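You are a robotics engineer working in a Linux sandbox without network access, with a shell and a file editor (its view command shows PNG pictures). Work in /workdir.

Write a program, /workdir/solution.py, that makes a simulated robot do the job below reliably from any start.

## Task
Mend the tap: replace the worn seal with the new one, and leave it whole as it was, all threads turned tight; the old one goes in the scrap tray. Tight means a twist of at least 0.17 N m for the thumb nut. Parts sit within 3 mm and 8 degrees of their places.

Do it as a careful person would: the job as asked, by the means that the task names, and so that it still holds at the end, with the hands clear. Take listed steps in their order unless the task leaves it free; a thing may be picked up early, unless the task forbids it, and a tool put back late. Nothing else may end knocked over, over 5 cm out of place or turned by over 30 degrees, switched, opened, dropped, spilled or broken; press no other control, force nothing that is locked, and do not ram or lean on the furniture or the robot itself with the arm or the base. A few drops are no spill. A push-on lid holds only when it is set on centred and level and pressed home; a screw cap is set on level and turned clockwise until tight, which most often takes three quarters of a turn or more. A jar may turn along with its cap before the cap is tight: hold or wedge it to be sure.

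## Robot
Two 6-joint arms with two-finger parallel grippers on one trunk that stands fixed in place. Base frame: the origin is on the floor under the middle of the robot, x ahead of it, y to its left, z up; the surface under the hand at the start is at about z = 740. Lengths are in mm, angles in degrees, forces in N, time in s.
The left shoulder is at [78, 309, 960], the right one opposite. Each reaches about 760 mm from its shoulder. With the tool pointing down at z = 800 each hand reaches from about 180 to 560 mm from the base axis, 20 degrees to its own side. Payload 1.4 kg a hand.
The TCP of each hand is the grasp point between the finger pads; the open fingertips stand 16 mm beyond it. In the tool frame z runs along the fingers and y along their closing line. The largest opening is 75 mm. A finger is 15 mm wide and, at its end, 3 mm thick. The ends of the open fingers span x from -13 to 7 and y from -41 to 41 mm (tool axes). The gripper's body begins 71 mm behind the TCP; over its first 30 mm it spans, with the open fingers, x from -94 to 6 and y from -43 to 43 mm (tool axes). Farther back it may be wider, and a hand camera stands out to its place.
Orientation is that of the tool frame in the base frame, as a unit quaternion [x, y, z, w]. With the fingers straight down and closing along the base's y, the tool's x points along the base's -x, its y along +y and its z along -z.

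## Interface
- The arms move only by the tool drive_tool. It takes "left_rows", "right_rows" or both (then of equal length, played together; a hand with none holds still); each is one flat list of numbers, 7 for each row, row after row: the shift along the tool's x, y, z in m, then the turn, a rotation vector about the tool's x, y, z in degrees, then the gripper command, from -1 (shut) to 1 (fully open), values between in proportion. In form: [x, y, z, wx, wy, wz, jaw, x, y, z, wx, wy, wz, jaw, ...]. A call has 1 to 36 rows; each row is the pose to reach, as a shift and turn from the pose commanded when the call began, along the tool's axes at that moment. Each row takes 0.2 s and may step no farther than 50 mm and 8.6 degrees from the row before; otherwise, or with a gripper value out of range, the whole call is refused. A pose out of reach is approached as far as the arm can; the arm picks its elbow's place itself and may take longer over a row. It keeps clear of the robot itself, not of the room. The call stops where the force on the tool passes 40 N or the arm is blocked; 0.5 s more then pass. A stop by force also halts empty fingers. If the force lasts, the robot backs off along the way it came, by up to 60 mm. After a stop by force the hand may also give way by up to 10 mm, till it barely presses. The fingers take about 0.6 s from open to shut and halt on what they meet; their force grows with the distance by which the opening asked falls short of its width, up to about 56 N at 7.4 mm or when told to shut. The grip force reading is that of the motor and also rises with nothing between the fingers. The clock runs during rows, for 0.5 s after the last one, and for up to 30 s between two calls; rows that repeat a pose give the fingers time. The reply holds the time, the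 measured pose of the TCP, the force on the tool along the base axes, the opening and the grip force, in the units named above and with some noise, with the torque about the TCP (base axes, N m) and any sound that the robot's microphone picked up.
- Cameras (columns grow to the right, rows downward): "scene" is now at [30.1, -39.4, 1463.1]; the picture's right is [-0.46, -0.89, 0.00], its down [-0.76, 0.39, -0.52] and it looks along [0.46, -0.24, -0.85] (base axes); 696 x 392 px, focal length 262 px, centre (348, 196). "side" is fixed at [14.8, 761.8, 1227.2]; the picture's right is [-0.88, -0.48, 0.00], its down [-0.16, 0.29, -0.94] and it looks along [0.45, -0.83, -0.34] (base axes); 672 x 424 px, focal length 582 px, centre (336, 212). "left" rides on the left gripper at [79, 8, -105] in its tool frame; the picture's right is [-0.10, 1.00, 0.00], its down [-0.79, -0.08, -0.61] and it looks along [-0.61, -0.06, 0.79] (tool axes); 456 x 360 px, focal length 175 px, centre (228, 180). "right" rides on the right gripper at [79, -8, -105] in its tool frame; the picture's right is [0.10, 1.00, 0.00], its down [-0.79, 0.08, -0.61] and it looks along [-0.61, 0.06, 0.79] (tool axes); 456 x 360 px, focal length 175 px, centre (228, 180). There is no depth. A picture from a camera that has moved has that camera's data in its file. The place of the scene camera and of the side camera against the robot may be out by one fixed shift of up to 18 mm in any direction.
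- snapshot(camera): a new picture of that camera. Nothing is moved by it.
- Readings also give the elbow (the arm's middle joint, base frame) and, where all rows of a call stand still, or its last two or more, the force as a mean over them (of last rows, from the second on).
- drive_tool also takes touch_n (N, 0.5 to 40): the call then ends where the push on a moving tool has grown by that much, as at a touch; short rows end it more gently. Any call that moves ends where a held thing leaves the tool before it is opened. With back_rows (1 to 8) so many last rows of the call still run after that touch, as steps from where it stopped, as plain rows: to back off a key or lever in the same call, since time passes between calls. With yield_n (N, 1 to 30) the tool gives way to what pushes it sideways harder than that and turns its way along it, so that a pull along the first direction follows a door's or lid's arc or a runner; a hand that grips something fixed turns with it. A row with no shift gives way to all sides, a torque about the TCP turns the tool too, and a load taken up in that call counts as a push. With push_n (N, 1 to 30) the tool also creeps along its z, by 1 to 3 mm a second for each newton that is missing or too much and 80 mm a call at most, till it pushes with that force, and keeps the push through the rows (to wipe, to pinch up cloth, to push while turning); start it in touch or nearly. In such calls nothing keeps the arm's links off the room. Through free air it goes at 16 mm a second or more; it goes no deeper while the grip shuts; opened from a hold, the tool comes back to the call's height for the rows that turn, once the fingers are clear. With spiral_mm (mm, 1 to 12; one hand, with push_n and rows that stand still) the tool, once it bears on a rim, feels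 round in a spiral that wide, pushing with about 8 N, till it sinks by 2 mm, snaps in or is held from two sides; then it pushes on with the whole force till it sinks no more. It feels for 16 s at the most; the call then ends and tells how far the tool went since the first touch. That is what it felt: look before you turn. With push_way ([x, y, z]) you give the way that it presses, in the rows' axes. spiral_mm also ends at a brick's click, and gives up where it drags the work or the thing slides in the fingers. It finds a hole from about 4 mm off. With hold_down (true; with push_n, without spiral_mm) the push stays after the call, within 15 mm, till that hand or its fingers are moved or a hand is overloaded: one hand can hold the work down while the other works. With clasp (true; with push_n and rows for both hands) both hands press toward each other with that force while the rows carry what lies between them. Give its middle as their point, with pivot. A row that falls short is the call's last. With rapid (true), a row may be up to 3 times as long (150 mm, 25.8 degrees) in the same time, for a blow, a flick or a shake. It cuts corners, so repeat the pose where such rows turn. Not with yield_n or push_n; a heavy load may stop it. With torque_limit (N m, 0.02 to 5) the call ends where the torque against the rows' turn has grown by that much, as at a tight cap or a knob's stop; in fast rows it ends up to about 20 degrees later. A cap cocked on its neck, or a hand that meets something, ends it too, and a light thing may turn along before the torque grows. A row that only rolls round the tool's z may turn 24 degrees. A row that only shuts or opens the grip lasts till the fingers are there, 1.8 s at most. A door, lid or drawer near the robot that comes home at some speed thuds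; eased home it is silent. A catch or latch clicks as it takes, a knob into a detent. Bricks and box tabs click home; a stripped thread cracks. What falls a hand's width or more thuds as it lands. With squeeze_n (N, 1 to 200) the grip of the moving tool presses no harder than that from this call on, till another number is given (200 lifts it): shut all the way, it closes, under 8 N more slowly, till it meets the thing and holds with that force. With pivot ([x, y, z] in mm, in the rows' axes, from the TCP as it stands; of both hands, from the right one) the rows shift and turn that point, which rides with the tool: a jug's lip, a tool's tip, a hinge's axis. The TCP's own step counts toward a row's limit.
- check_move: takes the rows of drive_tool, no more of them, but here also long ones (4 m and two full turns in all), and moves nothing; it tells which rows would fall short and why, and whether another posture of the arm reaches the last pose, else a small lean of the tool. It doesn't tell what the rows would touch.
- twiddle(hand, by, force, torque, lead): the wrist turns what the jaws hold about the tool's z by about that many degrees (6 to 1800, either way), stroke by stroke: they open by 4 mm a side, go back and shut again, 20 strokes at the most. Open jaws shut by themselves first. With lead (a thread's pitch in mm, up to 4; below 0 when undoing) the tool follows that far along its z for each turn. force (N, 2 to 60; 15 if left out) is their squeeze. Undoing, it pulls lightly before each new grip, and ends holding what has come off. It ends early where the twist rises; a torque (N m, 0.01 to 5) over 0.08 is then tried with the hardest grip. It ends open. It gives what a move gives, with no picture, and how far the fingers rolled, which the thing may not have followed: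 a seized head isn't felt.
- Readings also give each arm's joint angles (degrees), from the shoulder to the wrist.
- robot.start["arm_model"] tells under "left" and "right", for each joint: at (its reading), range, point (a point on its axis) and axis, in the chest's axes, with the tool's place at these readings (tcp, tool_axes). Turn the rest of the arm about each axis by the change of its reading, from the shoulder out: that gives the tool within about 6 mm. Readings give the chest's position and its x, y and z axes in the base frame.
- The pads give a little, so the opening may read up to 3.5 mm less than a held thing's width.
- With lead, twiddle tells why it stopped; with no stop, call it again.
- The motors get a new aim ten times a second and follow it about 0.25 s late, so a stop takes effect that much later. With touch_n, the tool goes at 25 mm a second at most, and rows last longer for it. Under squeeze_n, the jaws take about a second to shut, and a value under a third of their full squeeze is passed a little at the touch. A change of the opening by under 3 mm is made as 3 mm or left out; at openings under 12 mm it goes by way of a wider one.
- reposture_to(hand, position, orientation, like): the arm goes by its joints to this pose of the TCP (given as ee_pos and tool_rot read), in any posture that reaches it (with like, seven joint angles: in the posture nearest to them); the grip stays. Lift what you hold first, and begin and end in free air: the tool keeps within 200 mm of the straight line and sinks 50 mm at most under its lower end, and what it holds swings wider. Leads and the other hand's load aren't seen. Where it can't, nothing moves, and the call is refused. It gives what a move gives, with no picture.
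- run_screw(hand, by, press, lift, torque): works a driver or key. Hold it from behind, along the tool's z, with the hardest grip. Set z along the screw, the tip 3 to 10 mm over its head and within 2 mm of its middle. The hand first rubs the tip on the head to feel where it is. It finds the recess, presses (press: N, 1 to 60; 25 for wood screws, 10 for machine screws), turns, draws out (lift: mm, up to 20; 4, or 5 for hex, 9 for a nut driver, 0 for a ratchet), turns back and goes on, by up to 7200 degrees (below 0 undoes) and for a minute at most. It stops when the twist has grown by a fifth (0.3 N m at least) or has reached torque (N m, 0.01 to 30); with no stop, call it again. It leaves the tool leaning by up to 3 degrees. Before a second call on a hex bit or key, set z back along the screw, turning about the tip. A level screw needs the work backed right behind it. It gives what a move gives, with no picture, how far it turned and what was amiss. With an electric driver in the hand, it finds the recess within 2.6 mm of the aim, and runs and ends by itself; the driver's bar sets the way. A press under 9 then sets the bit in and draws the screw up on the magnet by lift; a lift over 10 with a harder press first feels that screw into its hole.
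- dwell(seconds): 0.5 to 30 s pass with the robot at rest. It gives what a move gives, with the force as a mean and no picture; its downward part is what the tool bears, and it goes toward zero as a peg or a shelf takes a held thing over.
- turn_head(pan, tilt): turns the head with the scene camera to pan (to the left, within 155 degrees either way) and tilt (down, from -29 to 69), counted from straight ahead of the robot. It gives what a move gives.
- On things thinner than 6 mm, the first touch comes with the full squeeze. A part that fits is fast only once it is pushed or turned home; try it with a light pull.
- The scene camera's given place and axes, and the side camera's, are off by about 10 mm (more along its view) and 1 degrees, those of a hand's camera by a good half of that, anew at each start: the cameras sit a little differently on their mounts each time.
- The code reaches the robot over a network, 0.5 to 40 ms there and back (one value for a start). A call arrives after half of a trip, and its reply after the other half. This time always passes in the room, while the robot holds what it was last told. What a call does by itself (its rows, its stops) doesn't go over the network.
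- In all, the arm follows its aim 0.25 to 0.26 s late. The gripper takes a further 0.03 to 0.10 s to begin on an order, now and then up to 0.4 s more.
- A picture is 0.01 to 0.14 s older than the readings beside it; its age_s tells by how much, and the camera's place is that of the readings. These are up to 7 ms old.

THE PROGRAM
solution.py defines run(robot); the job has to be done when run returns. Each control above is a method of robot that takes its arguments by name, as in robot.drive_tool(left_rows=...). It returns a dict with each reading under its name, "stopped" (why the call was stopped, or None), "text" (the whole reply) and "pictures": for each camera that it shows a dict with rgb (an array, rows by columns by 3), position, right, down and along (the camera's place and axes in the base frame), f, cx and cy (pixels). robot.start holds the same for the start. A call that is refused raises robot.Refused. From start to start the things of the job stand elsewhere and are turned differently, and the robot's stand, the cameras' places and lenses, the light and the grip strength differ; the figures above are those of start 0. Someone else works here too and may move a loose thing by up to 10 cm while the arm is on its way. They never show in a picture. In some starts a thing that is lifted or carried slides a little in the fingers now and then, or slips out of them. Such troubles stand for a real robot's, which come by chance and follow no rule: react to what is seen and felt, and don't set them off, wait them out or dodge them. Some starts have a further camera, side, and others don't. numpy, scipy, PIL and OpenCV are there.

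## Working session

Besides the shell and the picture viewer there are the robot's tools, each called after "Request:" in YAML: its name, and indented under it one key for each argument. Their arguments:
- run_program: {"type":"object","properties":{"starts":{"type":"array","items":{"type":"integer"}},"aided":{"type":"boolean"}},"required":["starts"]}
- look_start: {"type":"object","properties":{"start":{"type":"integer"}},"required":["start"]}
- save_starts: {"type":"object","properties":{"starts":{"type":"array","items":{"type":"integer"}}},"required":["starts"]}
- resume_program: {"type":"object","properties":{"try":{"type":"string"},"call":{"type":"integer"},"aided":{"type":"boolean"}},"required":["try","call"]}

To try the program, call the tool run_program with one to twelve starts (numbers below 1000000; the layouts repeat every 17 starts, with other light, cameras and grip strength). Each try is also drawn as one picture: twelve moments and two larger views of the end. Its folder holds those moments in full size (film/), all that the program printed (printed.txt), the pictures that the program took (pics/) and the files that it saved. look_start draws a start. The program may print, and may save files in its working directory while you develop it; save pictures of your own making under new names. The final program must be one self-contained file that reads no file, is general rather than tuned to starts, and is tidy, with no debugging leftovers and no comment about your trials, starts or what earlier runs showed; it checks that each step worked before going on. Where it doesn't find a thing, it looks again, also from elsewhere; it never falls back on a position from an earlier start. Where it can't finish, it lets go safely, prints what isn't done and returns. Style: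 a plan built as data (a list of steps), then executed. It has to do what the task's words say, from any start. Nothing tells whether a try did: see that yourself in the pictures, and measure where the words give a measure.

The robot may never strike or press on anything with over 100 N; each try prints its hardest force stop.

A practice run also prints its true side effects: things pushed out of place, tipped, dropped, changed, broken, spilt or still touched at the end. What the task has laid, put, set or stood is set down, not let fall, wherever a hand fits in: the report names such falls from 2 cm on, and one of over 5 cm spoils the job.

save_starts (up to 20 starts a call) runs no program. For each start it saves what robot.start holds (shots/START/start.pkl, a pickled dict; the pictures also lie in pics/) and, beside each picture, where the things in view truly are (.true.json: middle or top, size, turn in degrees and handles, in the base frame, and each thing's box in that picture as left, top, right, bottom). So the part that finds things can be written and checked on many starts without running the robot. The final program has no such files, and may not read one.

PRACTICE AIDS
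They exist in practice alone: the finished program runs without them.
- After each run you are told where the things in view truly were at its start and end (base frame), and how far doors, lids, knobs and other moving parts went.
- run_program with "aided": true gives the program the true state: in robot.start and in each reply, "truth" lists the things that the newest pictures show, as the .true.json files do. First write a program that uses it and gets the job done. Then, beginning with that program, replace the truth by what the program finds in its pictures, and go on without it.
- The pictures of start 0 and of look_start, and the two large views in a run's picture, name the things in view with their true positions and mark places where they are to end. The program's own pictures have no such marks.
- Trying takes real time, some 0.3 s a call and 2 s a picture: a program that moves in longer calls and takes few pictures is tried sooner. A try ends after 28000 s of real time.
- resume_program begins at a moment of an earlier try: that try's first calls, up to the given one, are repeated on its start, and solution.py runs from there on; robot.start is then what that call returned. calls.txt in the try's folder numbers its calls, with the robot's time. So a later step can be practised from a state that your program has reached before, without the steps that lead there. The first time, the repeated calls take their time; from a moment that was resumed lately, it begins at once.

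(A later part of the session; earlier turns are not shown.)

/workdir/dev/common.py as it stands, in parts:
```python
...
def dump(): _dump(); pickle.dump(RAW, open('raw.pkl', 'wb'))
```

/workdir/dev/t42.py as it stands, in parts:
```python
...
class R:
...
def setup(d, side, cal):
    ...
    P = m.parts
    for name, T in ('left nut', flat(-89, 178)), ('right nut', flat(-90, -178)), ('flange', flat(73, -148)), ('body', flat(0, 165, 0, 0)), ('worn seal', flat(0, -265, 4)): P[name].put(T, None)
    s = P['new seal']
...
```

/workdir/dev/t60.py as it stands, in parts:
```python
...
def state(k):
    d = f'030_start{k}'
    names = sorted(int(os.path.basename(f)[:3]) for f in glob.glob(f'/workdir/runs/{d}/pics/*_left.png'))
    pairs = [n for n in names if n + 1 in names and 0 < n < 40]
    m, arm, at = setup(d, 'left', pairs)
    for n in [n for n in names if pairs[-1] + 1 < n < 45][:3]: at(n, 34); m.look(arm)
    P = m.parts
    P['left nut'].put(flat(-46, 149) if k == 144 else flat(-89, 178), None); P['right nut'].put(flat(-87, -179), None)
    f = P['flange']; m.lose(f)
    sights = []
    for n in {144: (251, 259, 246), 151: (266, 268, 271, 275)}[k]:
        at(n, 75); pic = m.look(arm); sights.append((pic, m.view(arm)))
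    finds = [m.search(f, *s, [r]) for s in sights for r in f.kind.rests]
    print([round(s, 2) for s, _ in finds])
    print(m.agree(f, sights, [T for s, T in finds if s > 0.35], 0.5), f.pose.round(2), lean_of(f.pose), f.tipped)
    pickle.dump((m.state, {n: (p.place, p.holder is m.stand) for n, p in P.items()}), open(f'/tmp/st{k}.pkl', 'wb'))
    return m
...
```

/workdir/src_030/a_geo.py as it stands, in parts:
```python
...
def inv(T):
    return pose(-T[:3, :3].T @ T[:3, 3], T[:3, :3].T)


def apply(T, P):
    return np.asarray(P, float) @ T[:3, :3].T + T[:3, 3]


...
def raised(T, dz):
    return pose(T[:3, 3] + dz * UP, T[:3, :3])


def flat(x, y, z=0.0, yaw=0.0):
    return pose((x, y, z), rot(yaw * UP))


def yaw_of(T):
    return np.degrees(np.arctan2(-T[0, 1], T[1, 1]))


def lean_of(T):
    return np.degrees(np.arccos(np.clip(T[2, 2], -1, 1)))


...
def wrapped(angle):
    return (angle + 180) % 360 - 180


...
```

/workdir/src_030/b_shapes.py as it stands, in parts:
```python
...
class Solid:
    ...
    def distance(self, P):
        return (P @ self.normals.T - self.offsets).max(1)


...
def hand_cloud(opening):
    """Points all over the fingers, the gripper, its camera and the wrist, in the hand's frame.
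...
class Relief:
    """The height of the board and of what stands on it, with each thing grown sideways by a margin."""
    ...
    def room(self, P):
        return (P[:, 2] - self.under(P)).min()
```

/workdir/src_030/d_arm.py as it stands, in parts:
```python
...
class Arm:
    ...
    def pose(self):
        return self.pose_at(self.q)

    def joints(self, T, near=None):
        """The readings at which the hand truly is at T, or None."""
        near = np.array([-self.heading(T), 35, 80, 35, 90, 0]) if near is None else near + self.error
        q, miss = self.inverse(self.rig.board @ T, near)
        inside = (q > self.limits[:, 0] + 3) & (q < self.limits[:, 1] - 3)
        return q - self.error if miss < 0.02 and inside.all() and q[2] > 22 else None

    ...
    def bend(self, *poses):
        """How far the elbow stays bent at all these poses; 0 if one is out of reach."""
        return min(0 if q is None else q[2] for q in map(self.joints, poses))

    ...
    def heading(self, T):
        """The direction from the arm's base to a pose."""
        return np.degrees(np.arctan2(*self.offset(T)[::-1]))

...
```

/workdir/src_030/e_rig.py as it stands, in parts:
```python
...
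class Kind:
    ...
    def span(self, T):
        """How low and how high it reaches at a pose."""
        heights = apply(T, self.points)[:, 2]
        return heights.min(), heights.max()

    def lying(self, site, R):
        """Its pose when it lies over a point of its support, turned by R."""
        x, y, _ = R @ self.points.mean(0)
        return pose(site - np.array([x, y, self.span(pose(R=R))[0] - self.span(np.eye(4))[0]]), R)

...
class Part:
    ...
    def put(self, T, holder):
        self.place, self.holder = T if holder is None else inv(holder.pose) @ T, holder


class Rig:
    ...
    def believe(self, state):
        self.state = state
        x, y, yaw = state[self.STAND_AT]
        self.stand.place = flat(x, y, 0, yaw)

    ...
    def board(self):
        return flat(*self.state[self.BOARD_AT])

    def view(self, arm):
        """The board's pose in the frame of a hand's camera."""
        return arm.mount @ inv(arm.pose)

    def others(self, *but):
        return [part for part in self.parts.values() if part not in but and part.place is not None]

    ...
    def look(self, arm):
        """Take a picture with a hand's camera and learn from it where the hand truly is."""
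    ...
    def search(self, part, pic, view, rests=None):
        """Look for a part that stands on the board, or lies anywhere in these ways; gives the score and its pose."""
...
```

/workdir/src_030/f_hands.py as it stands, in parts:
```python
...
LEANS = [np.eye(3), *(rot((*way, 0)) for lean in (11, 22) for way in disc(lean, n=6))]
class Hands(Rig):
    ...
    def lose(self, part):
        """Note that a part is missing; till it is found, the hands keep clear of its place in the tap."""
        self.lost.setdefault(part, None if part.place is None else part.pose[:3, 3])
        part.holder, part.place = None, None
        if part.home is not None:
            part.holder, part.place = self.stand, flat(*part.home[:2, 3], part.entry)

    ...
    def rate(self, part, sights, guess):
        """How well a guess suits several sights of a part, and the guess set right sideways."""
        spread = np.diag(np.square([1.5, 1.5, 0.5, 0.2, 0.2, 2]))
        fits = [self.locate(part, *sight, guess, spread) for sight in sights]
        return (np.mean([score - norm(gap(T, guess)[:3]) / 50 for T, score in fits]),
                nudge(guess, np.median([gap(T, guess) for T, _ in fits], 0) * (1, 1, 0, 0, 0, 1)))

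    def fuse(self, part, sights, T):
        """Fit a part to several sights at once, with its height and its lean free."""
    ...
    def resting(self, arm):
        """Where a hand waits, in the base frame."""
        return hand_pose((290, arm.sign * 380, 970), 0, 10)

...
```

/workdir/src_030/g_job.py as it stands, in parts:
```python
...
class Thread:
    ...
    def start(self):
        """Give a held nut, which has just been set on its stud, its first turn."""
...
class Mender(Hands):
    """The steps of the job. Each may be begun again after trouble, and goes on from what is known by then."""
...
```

```bash
cd /workdir/dev && export OMP_NUM_THREADS=1 && cat > t61.py <<'EOF'
from t42 import *
import sys, time
def rig(k):
    m = Mender(R(pickle.load(open(f'/workdir/shots/{k}/start.pkl', 'rb'))))
    st, places = pickle.load(open(f'/tmp/st{k}.pkl', 'rb')); m.believe(st)
    for n, (pl, on) in places.items(): m.parts[n].place = pl; m.parts[n].holder = m.stand if on else None
    for a in m.arms: a.q = a.joints(inv(m.board) @ m.resting(a))
    return m
if __name__ == '__main__':
  m = rig(151); p = m.parts['flange']
  print(p.pose.round(2), m.board[:3, 3])
  T, kind = p.pose, p.kind; tight, cloud = Relief(m.others(p), 2), hand_cloud(kind.gape)
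  yaws = np.degrees(np.arctan2(T[1, 2], T[0, 2])) + np.arange(0, 360, 22.5)
  for arm in m.arms:
   for up in 0, 11:
    for yaw in yaws:
      out = []
      for first in (-25, -12, 0, 6, 12, 18, 25, 32, 38):
        hold = kind.hold(yaw, first, T, up)
        skew, near = abs(hold[2, 1]), min(solid.distance(apply(hold, cloud)).min() for solid in p.solids)
        hand = T @ hold
        out.append(f"{first:.0f}: n{near:.0f} r{tight.room(apply(hand, cloud)):.0f} b{arm.bend(hand):.0f}/{arm.bend(raised(hand, 74)):.0f}")
      if not 0.46 < skew < 0.98 and abs(wrapped(yaw - arm.heading(T))) < 120: print(arm.side, up, round(wrapped(yaw)), 'rel', round(wrapped(yaw - arm.heading(T))), f'skew {skew:.2f}', ' | '.join(out))
EOF
timeout 200 python3 t61.py; sed -n 60,114p ../src/d_arm.py; sed -n 186,205p ../src/d_arm.py
```

```text
[[-0.27 -0.12  0.95 78.26]
 [-0.03  0.99  0.12 53.44]
 [-0.96  0.   -0.28 25.67]
 [ 0.    0.    0.    1.  ]] [467.51  49.73 748.14]
left 0 7 rel 29 skew 0.00 -25: n12 r-267 b0/0 | -12: n12 r-242 b0/0 | 0: n11 r-216 b0/0 | 6: n8 r-5 b0/0 | 12: n5 r-15 b0/0 | 18: n2 r-26 b38/0 | 25: n-1 r-37 b58/50 | 32: n-3 r-51 b71/66 | 38: n-4 r-59 b81/76
left 0 29 rel 51 skew 0.37 -25: n4 r-267 b0/0 | -12: n5 r-244 b0/0 | 0: n1 r-219 b0/0 | 6: n-2 r-199 b0/0 | 12: n-4 r-190 b0/0 | 18: n-3 r-13 b24/0 | 25: n-4 r-40 b46/34 | 32: n-4 r-68 b58/51 | 38: n-4 r-84 b66/60
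left 0 -16 rel 6 skew 0.37 -25: n4 r-267 b0/0 | -12: n5 r-244 b0/0 | 0: n1 r-219 b0/0 | 6: n-2 r-199 b0/0 | 12: n-4 r5 b0/0 | 18: n-3 r5 b42/25 | 25: n-4 r-5 b62/55 | 32: n-4 r-15 b76/71 | 38: n-4 r-21 b86/82
left 11 7 rel 29 skew 0.00 -25: n12 r-273 b0/0 | -12: n12 r-253 b0/0 | 0: n12 r-226 b0/0 | 6: n12 r-214 b0/0 | 12: n12 r-22 b0/0 | 18: n9 r-33 b25/0 | 25: n6 r-46 b52/43 | 32: n2 r-57 b67/61 | 38: n-0 r-71 b77/73
left 11 29 rel 51 skew 0.37 -25: n8 r-273 b0/0 | -12: n8 r-253 b0/0 | 0: n8 r-234 b0/0 | 6: n6 r-218 b0/0 | 12: n3 r-201 b0/0 | 18: n0 r-185 b0/0 | 25: n-3 r-33 b38/0 | 32: n-4 r-50 b53/45 | 38: n-3 r-76 b62/56
left 11 -16 rel 6 skew 0.37 -25: n8 r-273 b0/0 | -12: n8 r-253 b0/0 | 0: n8 r-230 b0/0 | 6: n6 r-218 b0/0 | 12: n3 r-193 b0/0 | 18: n0 r3 b32/0 | 25: n-3 r2 b57/49 | 32: n-4 r2 b72/67 | 38: n-3 r2 b82/78
right 0 7 rel -33 skew 0.00 -25: n12 r-267 b0/0 | -12: n12 r-242 b0/0 | 0: n11 r-216 b0/0 | 6: n8 r-5 b0/0 | 12: n5 r-15 b0/0 | 18: n2 r-26 b0/0 | 25: n-1 r-37 b0/0 | 32: n-3 r-51 b0/0 | 38: n-4 r-59 b0/0
right 0 29 rel -10 skew 0.37 -25: n4 r-267 b0/0 | -12: n5 r-244 b0/0 | 0: n1 r-219 b0/0 | 6: n-2 r-199 b0/0 | 12: n-4 r-190 b0/0 | 18: n-3 r-13 b0/0 | 25: n-4 r-40 b0/0 | 32: n-4 r-68 b0/0 | 38: n-4 r-84 b0/0
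right 0 -16 rel -55 skew 0.37 -25: n4 r-267 b0/0 | -12: n5 r-244 b0/0 | 0: n1 r-219 b0/0 | 6: n-2 r-199 b0/0 | 12: n-4 r5 b0/0 | 18: n-3 r5 b0/0 | 25: n-4 r-5 b0/0 | 32: n-4 r-15 b0/0 | 38: n-4 r-21 b0/0
right 11 7 rel -33 skew 0.00 -25: n12 r-273 b0/0 | -12: n12 r-253 b0/0 | 0: n12 r-226 b0/0 | 6: n12 r-214 b0/0 | 12: n12 r-22 b0/0 | 18: n9 r-33 b0/0 | 25: n6 r-46 b0/0 | 32: n2 r-57 b0/0 | 38: n-0 r-71 b0/0
right 11 29 rel -10 skew 0.37 -25: n8 r-273 b0/0 | -12: n8 r-253 b0/0 | 0: n8 r-234 b0/0 | 6: n6 r-218 b0/0 | 12: n3 r-201 b0/0 | 18: n0 r-185 b0/0 | 25: n-3 r-33 b0/0 | 32: n-4 r-50 b0/0 | 38: n-3 r-76 b0/0
right 11 -16 rel -55 skew 0.37 -25: n8 r-273 b0/0 | -12: n8 r-253 b0/0 | 0: n8 r-230 b0/0 | 6: n6 r-218 b0/0 | 12: n3 r-193 b0/0 | 18: n0 r3 b0/0 | 25: n-3 r2 b0/0 | 32: n-4 r2 b0/0 | 38: n-3 r2 b0/0
            pivots.append(apply(T, pivot))
            R = rot(axis * angle)
            T = T @ pose(pivot - R @ pivot, R)
        T = T @ self.home
        return T, np.c_[np.radians(np.cross(axes, T[:3, 3] - pivots)), axes].T

    def inverse(self, goal, q):
        """The joint angles near q that come nearest to the goal, and how far off they stay."""
        for _ in range(40):
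            T, J = self.forward(q)
            miss = gap(goal, T)
            if norm(miss) < 0.02:
                break
            step = np.linalg.solve(J.T @ J + 1e-3 * np.eye(6), J.T @ miss)
            q = q + step * min(1, 15 / np.abs(step).max())
        return q, norm(miss)

    def read(self, motors):
        self.q = np.clip(self.q, motors - PLAY, motors + PLAY)
        self.slack = self.q - motors

    def note(self, reply):
        q = np.array(reply[self.side + '_joint angles'], float)[self.used]
        T, J = self.forward(q)
        tcp = (T @ inv(PADS))[:3, 3]
        fine = J[:3].T @ np.linalg.solve(J[:3] @ J[:3].T + 10 * np.eye(3), reply[self.side + '_ee_pos'] - tcp)
        self.read(q + fine)
        self.opening = float(reply[self.side + '_opening'])
        self.torque = np.array(reply[self.side + '_torque'], float)

    # ---- poses in the board's frame

    @property
    def error(self):
        return self.rig.state[self.errors]

    def pose_at(self, q):
        return inv(self.rig.board) @ self.forward(q + self.error)[0]

    @property
    def pose(self):
        return self.pose_at(self.q)

    def joints(self, T, near=None):
        """The readings at which the hand truly is at T, or None."""
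        near = np.array([-self.heading(T), 35, 80, 35, 90, 0]) if near is None else near + self.error
        q, miss = self.inverse(self.rig.board @ T, near)
        inside = (q > self.limits[:, 0] + 3) & (q < self.limits[:, 1] - 3)
        return q - self.error if miss < 0.02 and inside.all() and q[2] > 22 else None

    def must_reach(self, T, near=None):
        q = self.joints(T, near)
        if q is None:
            raise Trouble(f'the {self.side} hand cannot reach its goal')
        return q

    def line(self, since, goal, step, turn):
        """Joint angles that take the hand along a straight line."""
        path = [since]
        for T in between([self.pose_at(since), goal], step, turn):
            path.append(self.must_reach(T, path[-1]))
        return path[1:]

    def climb(self, q, z):
        """Joint angles from q up to a height: straight up while the elbow allows, then by the shoulder alone."""
        path = [q]
        while self.pose_at(q)[2, 3] < z - 1:
            above = self.joints(raised(self.pose_at(q), 10), q)
            q = self.swung(q, 10) if above is None or above[2] < STRAIGHT else above
            path.append(q)
        return path

    def swung(self, q, rise):
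        """The joint angles after the shoulder alone has lifted the hand from q."""
        return q + SHOULDER * rise / self.forward(q)[1][2, 1]
```

```bash
cd /workdir && sed -n 135,276p src/e_rig.py
```

```text
    @property
    def board(self):
        return flat(*self.state[self.BOARD_AT])

    def view(self, arm):
        """The board's pose in the frame of a hand's camera."""
        return arm.mount @ inv(arm.pose)

    def others(self, *but):
        return [part for part in self.parts.values() if part not in but and part.place is not None]

    def mounted(self):
        return [part for part in self.others() if part.holder is self.stand]

    def things(self, view, *but):
        """What may hide something in a picture."""
        return ([(part.solids, view @ part.pose) for part in self.others(*but)]
                + [(fingers(arm.opening), view @ arm.pose) for arm in self.arms])

    def snapshot(self, camera):
        return Picture(self.robot.snapshot(camera=camera)['pictures'][camera])

    def sight(self, pic, arm, part, loose):
        """Correct the filter by the edges of a part or (None) the board, which may be off its place by loose."""
        def expected():
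            return self.view(arm) if part is None else self.view(arm) @ part.pose

        guess, state, J = expected(), self.state, np.zeros((6, 19))
        for i in [*range(19)[arm.errors], *range(12, 19)]:
            self.believe(state + 0.01 * np.eye(19)[i])
            J[:, i] = gap(expected(), guess) / 0.01
        self.believe(state)
        spread = J @ self.spread @ J.T + spread_of(loose, self.view(arm))
        fit = best_fit(pic, BOARD if part is None else part.solids, guess, spread, self.things(self.view(arm), part))
        if fit.score > (0.5 if part in (None, self.stand) else 0.65):
            kalman = self.spread @ J.T @ np.linalg.inv(spread)
            for _ in range(3):
                self.believe(state + kalman @ (gap(fit.T, expected()) + J @ (self.state - state)))
            after = np.linalg.inv(np.linalg.inv(spread) + 0.3 * fit.gain)
            self.spread = self.spread - kalman @ (spread - after) @ kalman.T
        return fit

    def look(self, arm):
        """Take a picture with a hand's camera and learn from it where the hand truly is."""
        pic = self.snapshot(arm.side)
        arm.read(arm.inverse(pic.read @ arm.mount_read, arm.q)[0])
        drift = np.minimum(0.03 * arm.travel, 0.8) + 0.1 * np.minimum(arm.travel + 0.5, 1.2)
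        arm.travel = np.zeros(6)
        state, spread, trials = self.state, self.spread, []
        for doubt, shove, cost in (0, 0.1, 0), (0.7, 0.1, 0.02), (0.7, 5, 0.06):
            self.believe(state)
            self.spread = spread.copy()
            self.spread[arm.errors, arm.errors] += np.diag((doubt + drift) ** 2)
            self.spread[self.STAND_AT, self.STAND_AT] += np.diag([1, 1, 0.25]) * shove ** 2
            fits = [self.sight(pic, arm, None, LOOSE_BOARD), self.sight(pic, arm, self.stand, LOOSE_STAND)]
            score = sum(fit.score * fit.count for fit in fits) / max(sum(fit.count for fit in fits), 1)
            trials.append((score - cost, self.state, self.spread))
            if score > 0.82:
                break
        pic.score, state, self.spread = max(trials, key=lambda trial: trial[0])
        self.believe(state)
        for part in self.mounted():
            if part.kind.loose:
                self.sight(pic, arm, part, part.kind.loose)
        return pic

    def calibrate(self, arm, pic):
        """Find where the wide open fingers are in the camera's frame; gives the score."""
        spread, fits = spread_of([3, 3, 3, 0.4, 0.4, 0.4], np.eye(3)), []
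        for shift in sorted(itertools.product(range(-16, 17, 8), range(-12, 13, 6), range(-30, 31, 10)), key=norm):
            fits.append(Fit(pic, fingers(WIDEST), pose(shift) @ arm.mount_read, spread))
            best = max(fits, key=lambda fit: fit.score)
            if len(fits) >= 27 and best.score > 0.7:
                break
        for _ in range(2):
            best = Fit(pic, fingers(WIDEST), pose(best.T[:3, 3], arm.mount_read[:3, :3]), spread)
        if best.score > arm.mount_score - 0.05:
            arm.mount, arm.mount_score = best.T, best.score
            arm.travel += 10
        return best.score

    def locate(self, part, pic, view, guess, spread):
        """Fit a part near a guess with this covariance, both in the board's frame; gives its pose and the score."""
        others = self.things(view, part)
        fit = best_fit(pic, part.solids, view @ guess, both(view) @ spread @ both(view).T, others)
        score = fit.score * min(fit.count / 20, 1)
        if part.kind.plain is not None and lean_of(guess) < 20:
            score -= 1.5 * max(unevenness(pic, apply(fit.T, part.kind.plain), others) - 0.18, 0)
        return inv(view) @ fit.T, score

    def blots(self, pic, view, part=None):
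        """What a picture shows beside the known things: on the board, or anywhere near if the part sought is brass."""
        but = [other for other in self.parts.values() if part and part in (other, other.holder)]
        camera = inv(view)
        rays = pic.ray(np.moveaxis(np.indices(pic.size), 0, -1).swapaxes(0, 1)) @ camera[:3, :3].T
        P = camera[:2, 3] - rays[..., :2] * camera[2, 3] / np.minimum(rays[..., 2:], -1e-3)
        board = uncovered(pic, self.things(view, *but)) & (np.abs(P) < (127, 347)).all(-1)
        if board.sum() < 500:
            return []
        green = greenness(pic.image)
        filled = board & (green < 0.5 * np.median(green[board]))
        if part and part.kind.tint == 'brass':
            alike = [(other.solids, view @ other.pose) for other in self.others(part) if other.kind.tint == 'brass']
            filled |= brassy(pic.image) & uncovered(pic, alike) & (np.abs(P + (45, 0)) < (220, 450)).all(-1)
        _, _, stats, middles = cv2.connectedComponentsWithStats(np.uint8(filled))
        blots = [Blot(pic, view, *blot) for blot in zip(middles[1:], stats[1:, cv2.CC_STAT_AREA]) if blot[1] > 12]
        return [blot for blot in blots if blot.area > 130]

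    def search(self, part, pic, view, rests=None):
        """Look for a part that stands on the board, or lies anywhere in these ways; gives the score and its pose."""
        kind, relief, matches = part.kind, Relief(self.others(part), 0), []
        riders = [(other.solids, view @ other.pose) for other in self.others() if other.holder is part]
        for blot in self.blots(pic, view, part):
            if not (0.45 if kind.tint else 0.2) * kind.size < blot.area < 3 * kind.size:
                continue
            levels = np.unique(relief.height) if rests and kind.tint else []
            levels = {0, *(z for z in levels if z < STUD_TOP and relief.under(blot.point(z + 10)[None]) == z)}
            for z, rest in itertools.product(levels, rests or [UPRIGHT]):
                turns = 360 if norm(rest) % 180 else kind.turns
                site = blot.point(z + 10) - 10 * UP
                poses = [kind.lying(site, rot(yaw * UP) @ rot(rest)) for yaw in range(0, turns or 1, 10)]
                turned = [sweep(pic, part.solids, view, T, 5 if kind.tint else 36, riders) for T in poses]
                matches += [(*match, turns) for match in sorted(turned, key=lambda match: -match[0])[:4]]
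        best = 0.0, None
        for _, guess, turns in sorted(matches, key=lambda match: -match[0])[:12]:
            spread = np.diag(np.square([2.5, 2.5, 0.5, 0.2, 0.2, 5 if turns else 0.01]))
            T, score = self.locate(part, pic, view, guess, spread)
            if score > best[0] and tinted(pic, kind, view @ T):
                best = score, nudge(guess, gap(T, guess) * (1, 1, 0, 0, 0, 1))
        return best


def tinted(pic, kind, T):
    """Whether a small thing at T in the camera's frame has its colour."""
    inside = apply(T, 0.75 * kind.points + 0.25 * kind.points.mean(0))
    red, green, blue = np.median(pic.sample(pic.project(inside)[None])[0], 0)
    if kind.tint == 'brass':
        return red > 1.6 * blue and 0.55 * red < green < 1.5 * red
    return kind.tint is None or (red < 1.6 * blue and green < 1.3 * red and red > 35)
```

```bash
cd /workdir/dev && export OMP_NUM_THREADS=1 && cat > t62.py <<'EOF'
from t61 import *
m = rig(151); p = m.parts['flange']
T, kind = p.pose, p.kind; tight, cloud = Relief(m.others(p), 2), hand_cloud(kind.gape)
y0 = np.degrees(np.arctan2(T[1, 2], T[0, 2])); arm = m.left
for up in 5, 11, 14:
  for yaw in y0 + np.array([-24, -20, -16, -12, -8, -4]):
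      out = []
      for first in (18, 21, 24, 27, 30, 33):
        hold = kind.hold(yaw, first, T, up)
        skew, near = abs(hold[2, 1]), min(solid.distance(apply(hold, cloud)).min() for solid in p.solids)
        hand = T @ hold
        out.append(f"{first:.0f}: n{near:.1f} r{tight.room(apply(hand, cloud)):.0f} b{arm.bend(hand):.0f}/{arm.bend(raised(hand, 74)):.0f}")
      print(arm.side, up, round(wrapped(yaw)), f'skew {skew:.2f}', ' | '.join(out))
EOF
cat > t63.py <<'EOF'
from t42 import *
import time
k = 144; d = f'030_start{k}'
names = sorted(int(os.path.basename(f)[:3]) for f in glob.glob(f'/workdir/runs/{d}/pics/*_left.png'))
pairs = [n for n in names if n + 1 in names and 0 < n < 40]
m, arm, at = setup(d, 'left', pairs)
for n in [n for n in names if pairs[-1] + 1 < n < 45][:3]: at(n, 34); m.look(arm)
P = m.parts
P['left nut'].put(flat(-46, 149), None); P['right nut'].put(flat(-87, -179), None)
f = P['flange']; m.lose(f); sights = []
for n in 246, 251, 259:
    at(n, 75); pic = m.look(arm); sights.append((pic, m.view(arm))); print(n, pic.score)
pickle.dump((m.state, {n: (p.place, p.holder is m.stand) for n, p in P.items()}, sights, [a.q for a in m.arms]), open('/tmp/sights144.pkl', 'wb'))
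finds = [m.search(f, *s, [r]) for s in sights for r in f.kind.rests]
for s, T in finds: print(round(s, 2), T[:3, 3], round(lean_of(T)), round(yaw_of(T)), round(m.rate(f, sights, T)[0], 2))
best = max((m.rate(f, sights, T) for s, T in finds if lean_of(T) < 5), key=lambda r: r[0])[1]; kind = f.kind
site = np.r_[apply(best, kind.points.mean(0))[:2], kind.span(best)[0]]
for guess in [kind.lying(site, lean @ best[:3, :3]) for lean in LEANS]:
    r, T = m.rate(f, sights, m.fuse(f, sights, guess)); print(round(r, 2), T[:3, 3], T[:3, 2], round(lean_of(T)), round(yaw_of(T)), kind.span(T))
EOF
(timeout 200 python3 t62.py > /tmp/o151 2>&1 &  timeout 200 python3 t63.py > /tmp/o144 2>&1; wait); cat /tmp/o151 /tmp/o144
```

```text
left 5 -17 skew 0.39 18: n-4.0 r3 b38/0 | 21: n-4.0 r3 b49/38 | 24: n-3.4 r3 b58/49 | 27: n-4.0 r3 b65/58 | 30: n-4.5 r3 b71/65 | 33: n-4.3 r3 b76/71
left 5 -13 skew 0.33 18: n-2.1 r-7 b38/0 | 21: n-3.1 r-11 b49/38 | 24: n-4.1 r-17 b57/49 | 27: n-4.0 r-23 b64/58 | 30: n-3.2 r-25 b71/65 | 33: n-4.0 r-31 b76/71
left 5 -9 skew 0.26 18: n-0.4 r-27 b37/0 | 21: n-1.8 r-33 b48/37 | 24: n-3.3 r-36 b57/49 | 27: n-3.6 r-42 b64/57 | 30: n-4.4 r-49 b70/64 | 33: n-4.2 r-51 b76/70
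left 5 -5 skew 0.20 18: n0.2 r-27 b37/0 | 21: n-1.2 r-33 b48/36 | 24: n-2.7 r-39 b56/48 | 27: n-3.8 r-42 b63/56 | 30: n-4.2 r-49 b69/63 | 33: n-4.0 r-55 b75/70
left 5 -1 skew 0.13 18: n2.1 r-29 b36/0 | 21: n0.8 r-33 b47/35 | 24: n-0.4 r-39 b55/47 | 27: n-1.5 r-46 b62/55 | 30: n-2.6 r-49 b69/62 | 33: n-3.8 r-55 b74/69
left 5 3 skew 0.07 18: n4.5 r-29 b35/0 | 21: n3.1 r-36 b46/34 | 24: n1.5 r-39 b54/45 | 27: n-0.2 r-46 b61/54 | 30: n-1.9 r-53 b67/61 | 33: n-3.7 r-55 b73/67
left 11 -17 skew 0.39 18: n-0.6 r3 b32/0 | 21: n-1.8 r2 b45/33 | 24: n-3.0 r2 b54/46 | 27: n-4.0 r2 b62/55 | 30: n-4.0 r2 b68/62 | 33: n-3.7 r2 b74/69
left 11 -13 skew 0.33 18: n1.3 r-2 b32/0 | 21: n0.1 r-14 b45/32 | 24: n-1.1 r-12 b54/45 | 27: n-2.2 r-18 b62/55 | 30: n-3.2 r-25 b68/62 | 33: n-4.1 r-27 b74/69
left 11 -9 skew 0.26 18: n3.2 r-30 b31/0 | 21: n1.9 r-34 b45/32 | 24: n0.5 r-40 b54/45 | 27: n-1.0 r-43 b61/54 | 30: n-2.6 r-49 b68/62 | 33: n-3.7 r-55 b73/68
left 11 -5 skew 0.20 18: n3.9 r-30 b30/0 | 21: n2.6 r-37 b44/31 | 24: n1.1 r-40 b53/44 | 27: n-0.4 r-46 b61/53 | 30: n-2.0 r-53 b67/61 | 33: n-3.1 r-55 b73/67
left 11 -1 skew 0.13 18: n5.7 r-30 b29/0 | 21: n4.2 r-37 b43/29 | 24: n2.8 r-43 b52/43 | 27: n1.5 r-46 b60/52 | 30: n0.3 r-53 b66/60 | 33: n-0.8 r-59 b72/66
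left 11 3 skew 0.07 18: n8.2 r-33 b27/0 | 21: n6.7 r-37 b42/27 | 24: n5.3 r-43 b51/41 | 27: n3.7 r-50 b59/51 | 30: n1.9 r-53 b65/58 | 33: n0.1 r-59 b71/65
left 14 -17 skew 0.39 18: n2.2 r-185 b28/0 | 21: n0.9 r2 b43/29 | 24: n-0.2 r2 b53/44 | 27: n-1.3 r2 b61/53 | 30: n-2.9 r2 b67/61 | 33: n-3.1 r2 b73/68
left 14 -13 skew 0.33 18: n3.4 r-2 b28/0 | 21: n2.1 r-6 b43/29 | 24: n0.7 r-12 b53/43 | 27: n-0.8 r-18 b60/53 | 30: n-2.4 r-21 b67/61 | 33: n-4.1 r-27 b73/68
left 14 -9 skew 0.26 18: n4.0 r-30 b27/0 | 21: n2.7 r-37 b42/28 | 24: n1.3 r-40 b52/43 | 27: n-0.2 r-46 b60/53 | 30: n-1.4 r-53 b66/60 | 33: n-2.5 r-55 b72/67
left 14 -5 skew 0.20 18: n6.1 r-30 b26/0 | 21: n4.6 r-37 b42/26 | 24: n3.2 r-40 b51/42 | 27: n1.9 r-46 b59/52 | 30: n0.7 r-53 b66/59 | 33: n-0.5 r-59 b72/66
left 14 -1 skew 0.13 18: n8.4 r-33 b24/0 | 21: n7.0 r-37 b41/24 | 24: n5.4 r-43 b51/41 | 27: n3.7 r-50 b58/51 | 30: n2.0 r-53 b65/58 | 33: n0.1 r-59 b71/65
left 14 3 skew 0.07 18: n9.1 r-33 b22/0 | 21: n7.7 r-40 b40/0 | 24: n6.1 r-43 b49/39 | 27: n4.5 r-50 b57/49 | 30: n2.8 r-57 b64/57 | 33: n1.5 r-64 b69/64
246 0.8356807511737089
251 0.749034749034749
259 0.799373040752351
0.47 [97.85 95.    0.  ] 0 1 0.36
0.5 [67.96 95.77 25.67] 106 0 0.33
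0.4 [96.38 96.19  0.  ] 0 1 0.35
0.48 [56.24 74.73 25.67] 106 92 0.33
0.37 [80.61 90.42  0.  ] 0 1 0.36
0.32 [70.4  78.16 25.67] 106 31 0.21
0.36 [97.19 95.49  1.16] [-0.01 -0.04  1.  ] 2 2 (np.float64(-0.4719294237068372), np.float64(59.473441289472184))
0.22 [97.21 99.35 10.16] [-0.01 -0.2   0.98] 12 0 (np.float64(-0.6811214170683826), np.float64(68.7701369188943))
0.28 [95.23 95.83  6.97] [ 0.13 -0.05  0.99] 8 1 (np.float64(2.030588988589188), np.float64(65.65068276005319))
0.22 [94.08 91.42 13.18] [0.2  0.09 0.97] 13 3 (np.float64(4.897440244681823), np.float64(71.71492758485897))
0.26 [100.02  86.15   6.27] [0.01 0.21 0.98] 12 1 (np.float64(-5.329448063638128), np.float64(64.84319444146837))
0.27 [99.86 92.18  9.35] [-0.18  0.09  0.98] 12 5 (np.float64(0.6170988509402289), np.float64(67.95864498031393))
0.2 [100.16  99.4   11.04] [-0.17 -0.06  0.98] 11 0 (np.float64(4.767245548495084), np.float64(69.6982351605086))
0.21 [ 97.7  103.3   21.43] [-0.06 -0.4   0.91] 24 3 (np.float64(-1.5336677194854715), np.float64(78.05138643981745))
0.22 [87.72 99.53 17.63] [ 0.39 -0.21  0.9 ] 26 -1 (np.float64(-1.2595499830384966), np.float64(73.69932268444785))
0.24 [93.36 88.15 13.88] [0.3  0.19 0.94] 21 3 (np.float64(-1.717766238338136), np.float64(71.29573206707084))
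0.23 [95.38 85.21 26.43] [-0.06  0.43  0.9 ] 25 1 (np.float64(2.449112039328188), np.float64(82.65872707921244))
0.21 [102.3   91.28  23.94] [-0.39  0.19  0.9 ] 26 -4 (np.float64(6.514448016565225), np.float64(80.13902658680095))
0.23 [107.32  97.98  20.22] [-0.33 -0.2   0.92] 23 3 (np.float64(3.251107073594099), np.float64(77.139042654272))
```

```bash
cd /workdir && cat dev/ed.py; cat dev/t54.py; grep -n "spare\|\.rests\|\.height\b" src/*.py | grep -v "self.height" ; sed -n 20,99p src/a_geo.py; grep -n "opening" src/d_arm.py; cat build.sh
```

```text
def sub(path, old, new, count=1):
    s = open(path).read()
    assert s.count(old) >= 1, (path, old)
    open(path, 'w').write(s.replace(old, new, count))
def block(path, start, end, new):
    s = open(path).read()
    a = s.index(start); b = s.index(end, a + 1) if end else len(s)
    open(path, 'w').write(s[:a] + new + s[b:])
A, B, C, D, E, F, G = ('/workdir/src/' + n + '.py' for n in ('a_geo', 'b_shapes', 'c_vision', 'd_arm', 'e_rig', 'f_hands', 'g_job'))
H = '/workdir/dev/hooks.py'
# righting planner: chains of regrasps, with the way across checked
from t15 import *
rng = np.random.default_rng(1)
for run in sys.argv[1:]:
    log = getlog(run); e = [e for e in log if e['tag'] == 'take_off flange'][0]
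    for name, rest in (('flange', 1),):
        outs = []; t0 = time.time(); n = 0
        for trial in range(7):
            m = rig_of(e, int(run[3:])); p = m.parts[name]; out = ''
            for a in m.arms:
                a.q = a.joints(inv(m.board) @ m.resting(a))
                def follow(*paths, a=a, **k):
                    for p_ in paths:
                        if len(p_): a.q = p_[-1]
                a.follow = follow
            site = m.spots(p, (rng.uniform(-90, 90), rng.uniform(-200, 200)))[0][:3, 3]
            p.put(p.kind.lying(site, rot(rng.uniform(0, 360) * UP) @ rot(p.kind.rests[rest])), None)
            for k in range(7):
                if not p.tipped: break
                r = m.plan_righting(p); n += 1
                if not r: out += f' None@{p.pose[:2, 3].round()}'; break
                arm, hold, goal = r
                out += f' {arm.side[0]}{180 - lean_of(p.pose @ hold):.0f}/{180 - lean_of(goal @ hold):.0f}>{lean_of(goal):.0f}'
                try:
                    m.hover(arm, raised(p.pose @ hold, 40), p.kind.gape); arm.move(p.pose @ hold); p.put(p.pose, arm); arm.move(raised(arm.pose, 24))
                    m.hover(arm, raised(goal, 20) @ hold); arm.move(goal @ hold)
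                except Trouble as t: out += ' ' + str(t); break
                rests = norm(np.array(p.kind.rests)); to = rests[np.abs(rests - lean_of(goal)).argmin()]
                axis = np.cross(UP, goal[:3, 2]); axis /= max(norm(axis), 1e-9)
                p.put(p.kind.lying(apply(goal, p.kind.points.mean(0)) * (1, 1, 0), rot(axis * (to - lean_of(goal))) @ goal[:3, :3]), None)
                arm.move(raised(arm.pose, 30))
            outs.append(out)
        print(run, name, norm(p.kind.rests[rest]), outs, f'{(time.time() - t0) / max(n, 1):.1f}s', flush=True)
src/e_rig.py:18:    spare: float = 0  # how much farther up its axis it can be taken as well
src/e_rig.py:68:    'flange': Kind(FLANGE, 5000, 180, rests=(UPRIGHT, (0, 106, 0)), point=(0, 0, 38), spare=11, width=18,
src/e_rig.py:251:            levels = np.unique(relief.height) if rests and kind.tint else []
src/f_hands.py:84:        score, T = self.search(part, *self.overview(), part.kind.rests)
src/f_hands.py:114:        finds = [self.search(part, *sight, [rest]) for sight in sights for rest in part.kind.rests]
src/f_hands.py:170:                    or self.find(part, *sight, part.kind.rests) and self.identify(part, sight)
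src/f_hands.py:314:        rests, yaws = norm(np.array(kind.rests)), np.degrees(np.arctan2(T[1, 2], T[0, 2])) + np.arange(0, 360, 22.5)
src/f_hands.py:317:            for yaw, first, back, up in itertools.product(yaws, tilts, (0, 2.5), {0, kind.spare}):
    """A step did not work."""


class Stopped(Trouble):
    """A move has been cut short."""


class Lost(Trouble):
    """A part is not where it was believed to be."""

    def __init__(self, part):
        super().__init__(f'the {part.name} is not where it was')
        self.part = part


# ---------------------------------------------------------------- poses

UP = np.array([0.0, 0.0, 1.0])


def pose(p=(0, 0, 0), R=None):
    T = np.eye(4)
    T[:3, 3] = p
    if R is not None:
        T[:3, :3] = R
    return T


def inv(T):
    return pose(-T[:3, :3].T @ T[:3, 3], T[:3, :3].T)


def apply(T, P):
    return np.asarray(P, float) @ T[:3, :3].T + T[:3, 3]


def rot(v):
    return cv2.Rodrigues(np.radians(np.asarray(v, float)))[0]


def rotvec(R):
    return Rotation.from_matrix(R[:3, :3]).as_rotvec(degrees=True)


def nudge(T, d, about=None):
    """T turned by d[3:] about a point and shifted by d[:3], all in the outer frame."""
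    about = T[:3, 3] if about is None else np.asarray(about, float)
    R = rot(d[3:])
    return pose(R @ (T[:3, 3] - about) + about + d[:3], R @ T[:3, :3])


def gap(A, B):
    """The nudge that takes B to A."""
    return np.r_[A[:3, 3] - B[:3, 3], rotvec(A[:3, :3] @ B[:3, :3].T)]


def between(poses, step, turn):
    """Poses along straight lines from the first of them through the others, in steps no longer than these."""
    for A, B in zip(poses, poses[1:]):
        d = gap(B, A)
        pieces = int(max(norm(d[:3]) / step, norm(d[3:]) / turn)) + 1
        yield from (nudge(A, d * (k + 1) / pieces) for k in range(pieces))


def raised(T, dz):
    return pose(T[:3, 3] + dz * UP, T[:3, :3])


def flat(x, y, z=0.0, yaw=0.0):
    return pose((x, y, z), rot(yaw * UP))


def yaw_of(T):
    return np.degrees(np.arctan2(-T[0, 1], T[1, 1]))


def lean_of(T):
    return np.degrees(np.arccos(np.clip(T[2, 2], -1, 1)))


87:        self.opening = float(reply[self.side + '_opening'])
154:        """Set the fingers to an opening, then play joint commands as rows."""
#!/bin/bash
# usage: build.sh extra files...
cd /workdir; cat src/[a-z]_*.py "$@" > solution.py; python3 -m py_compile solution.py
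```

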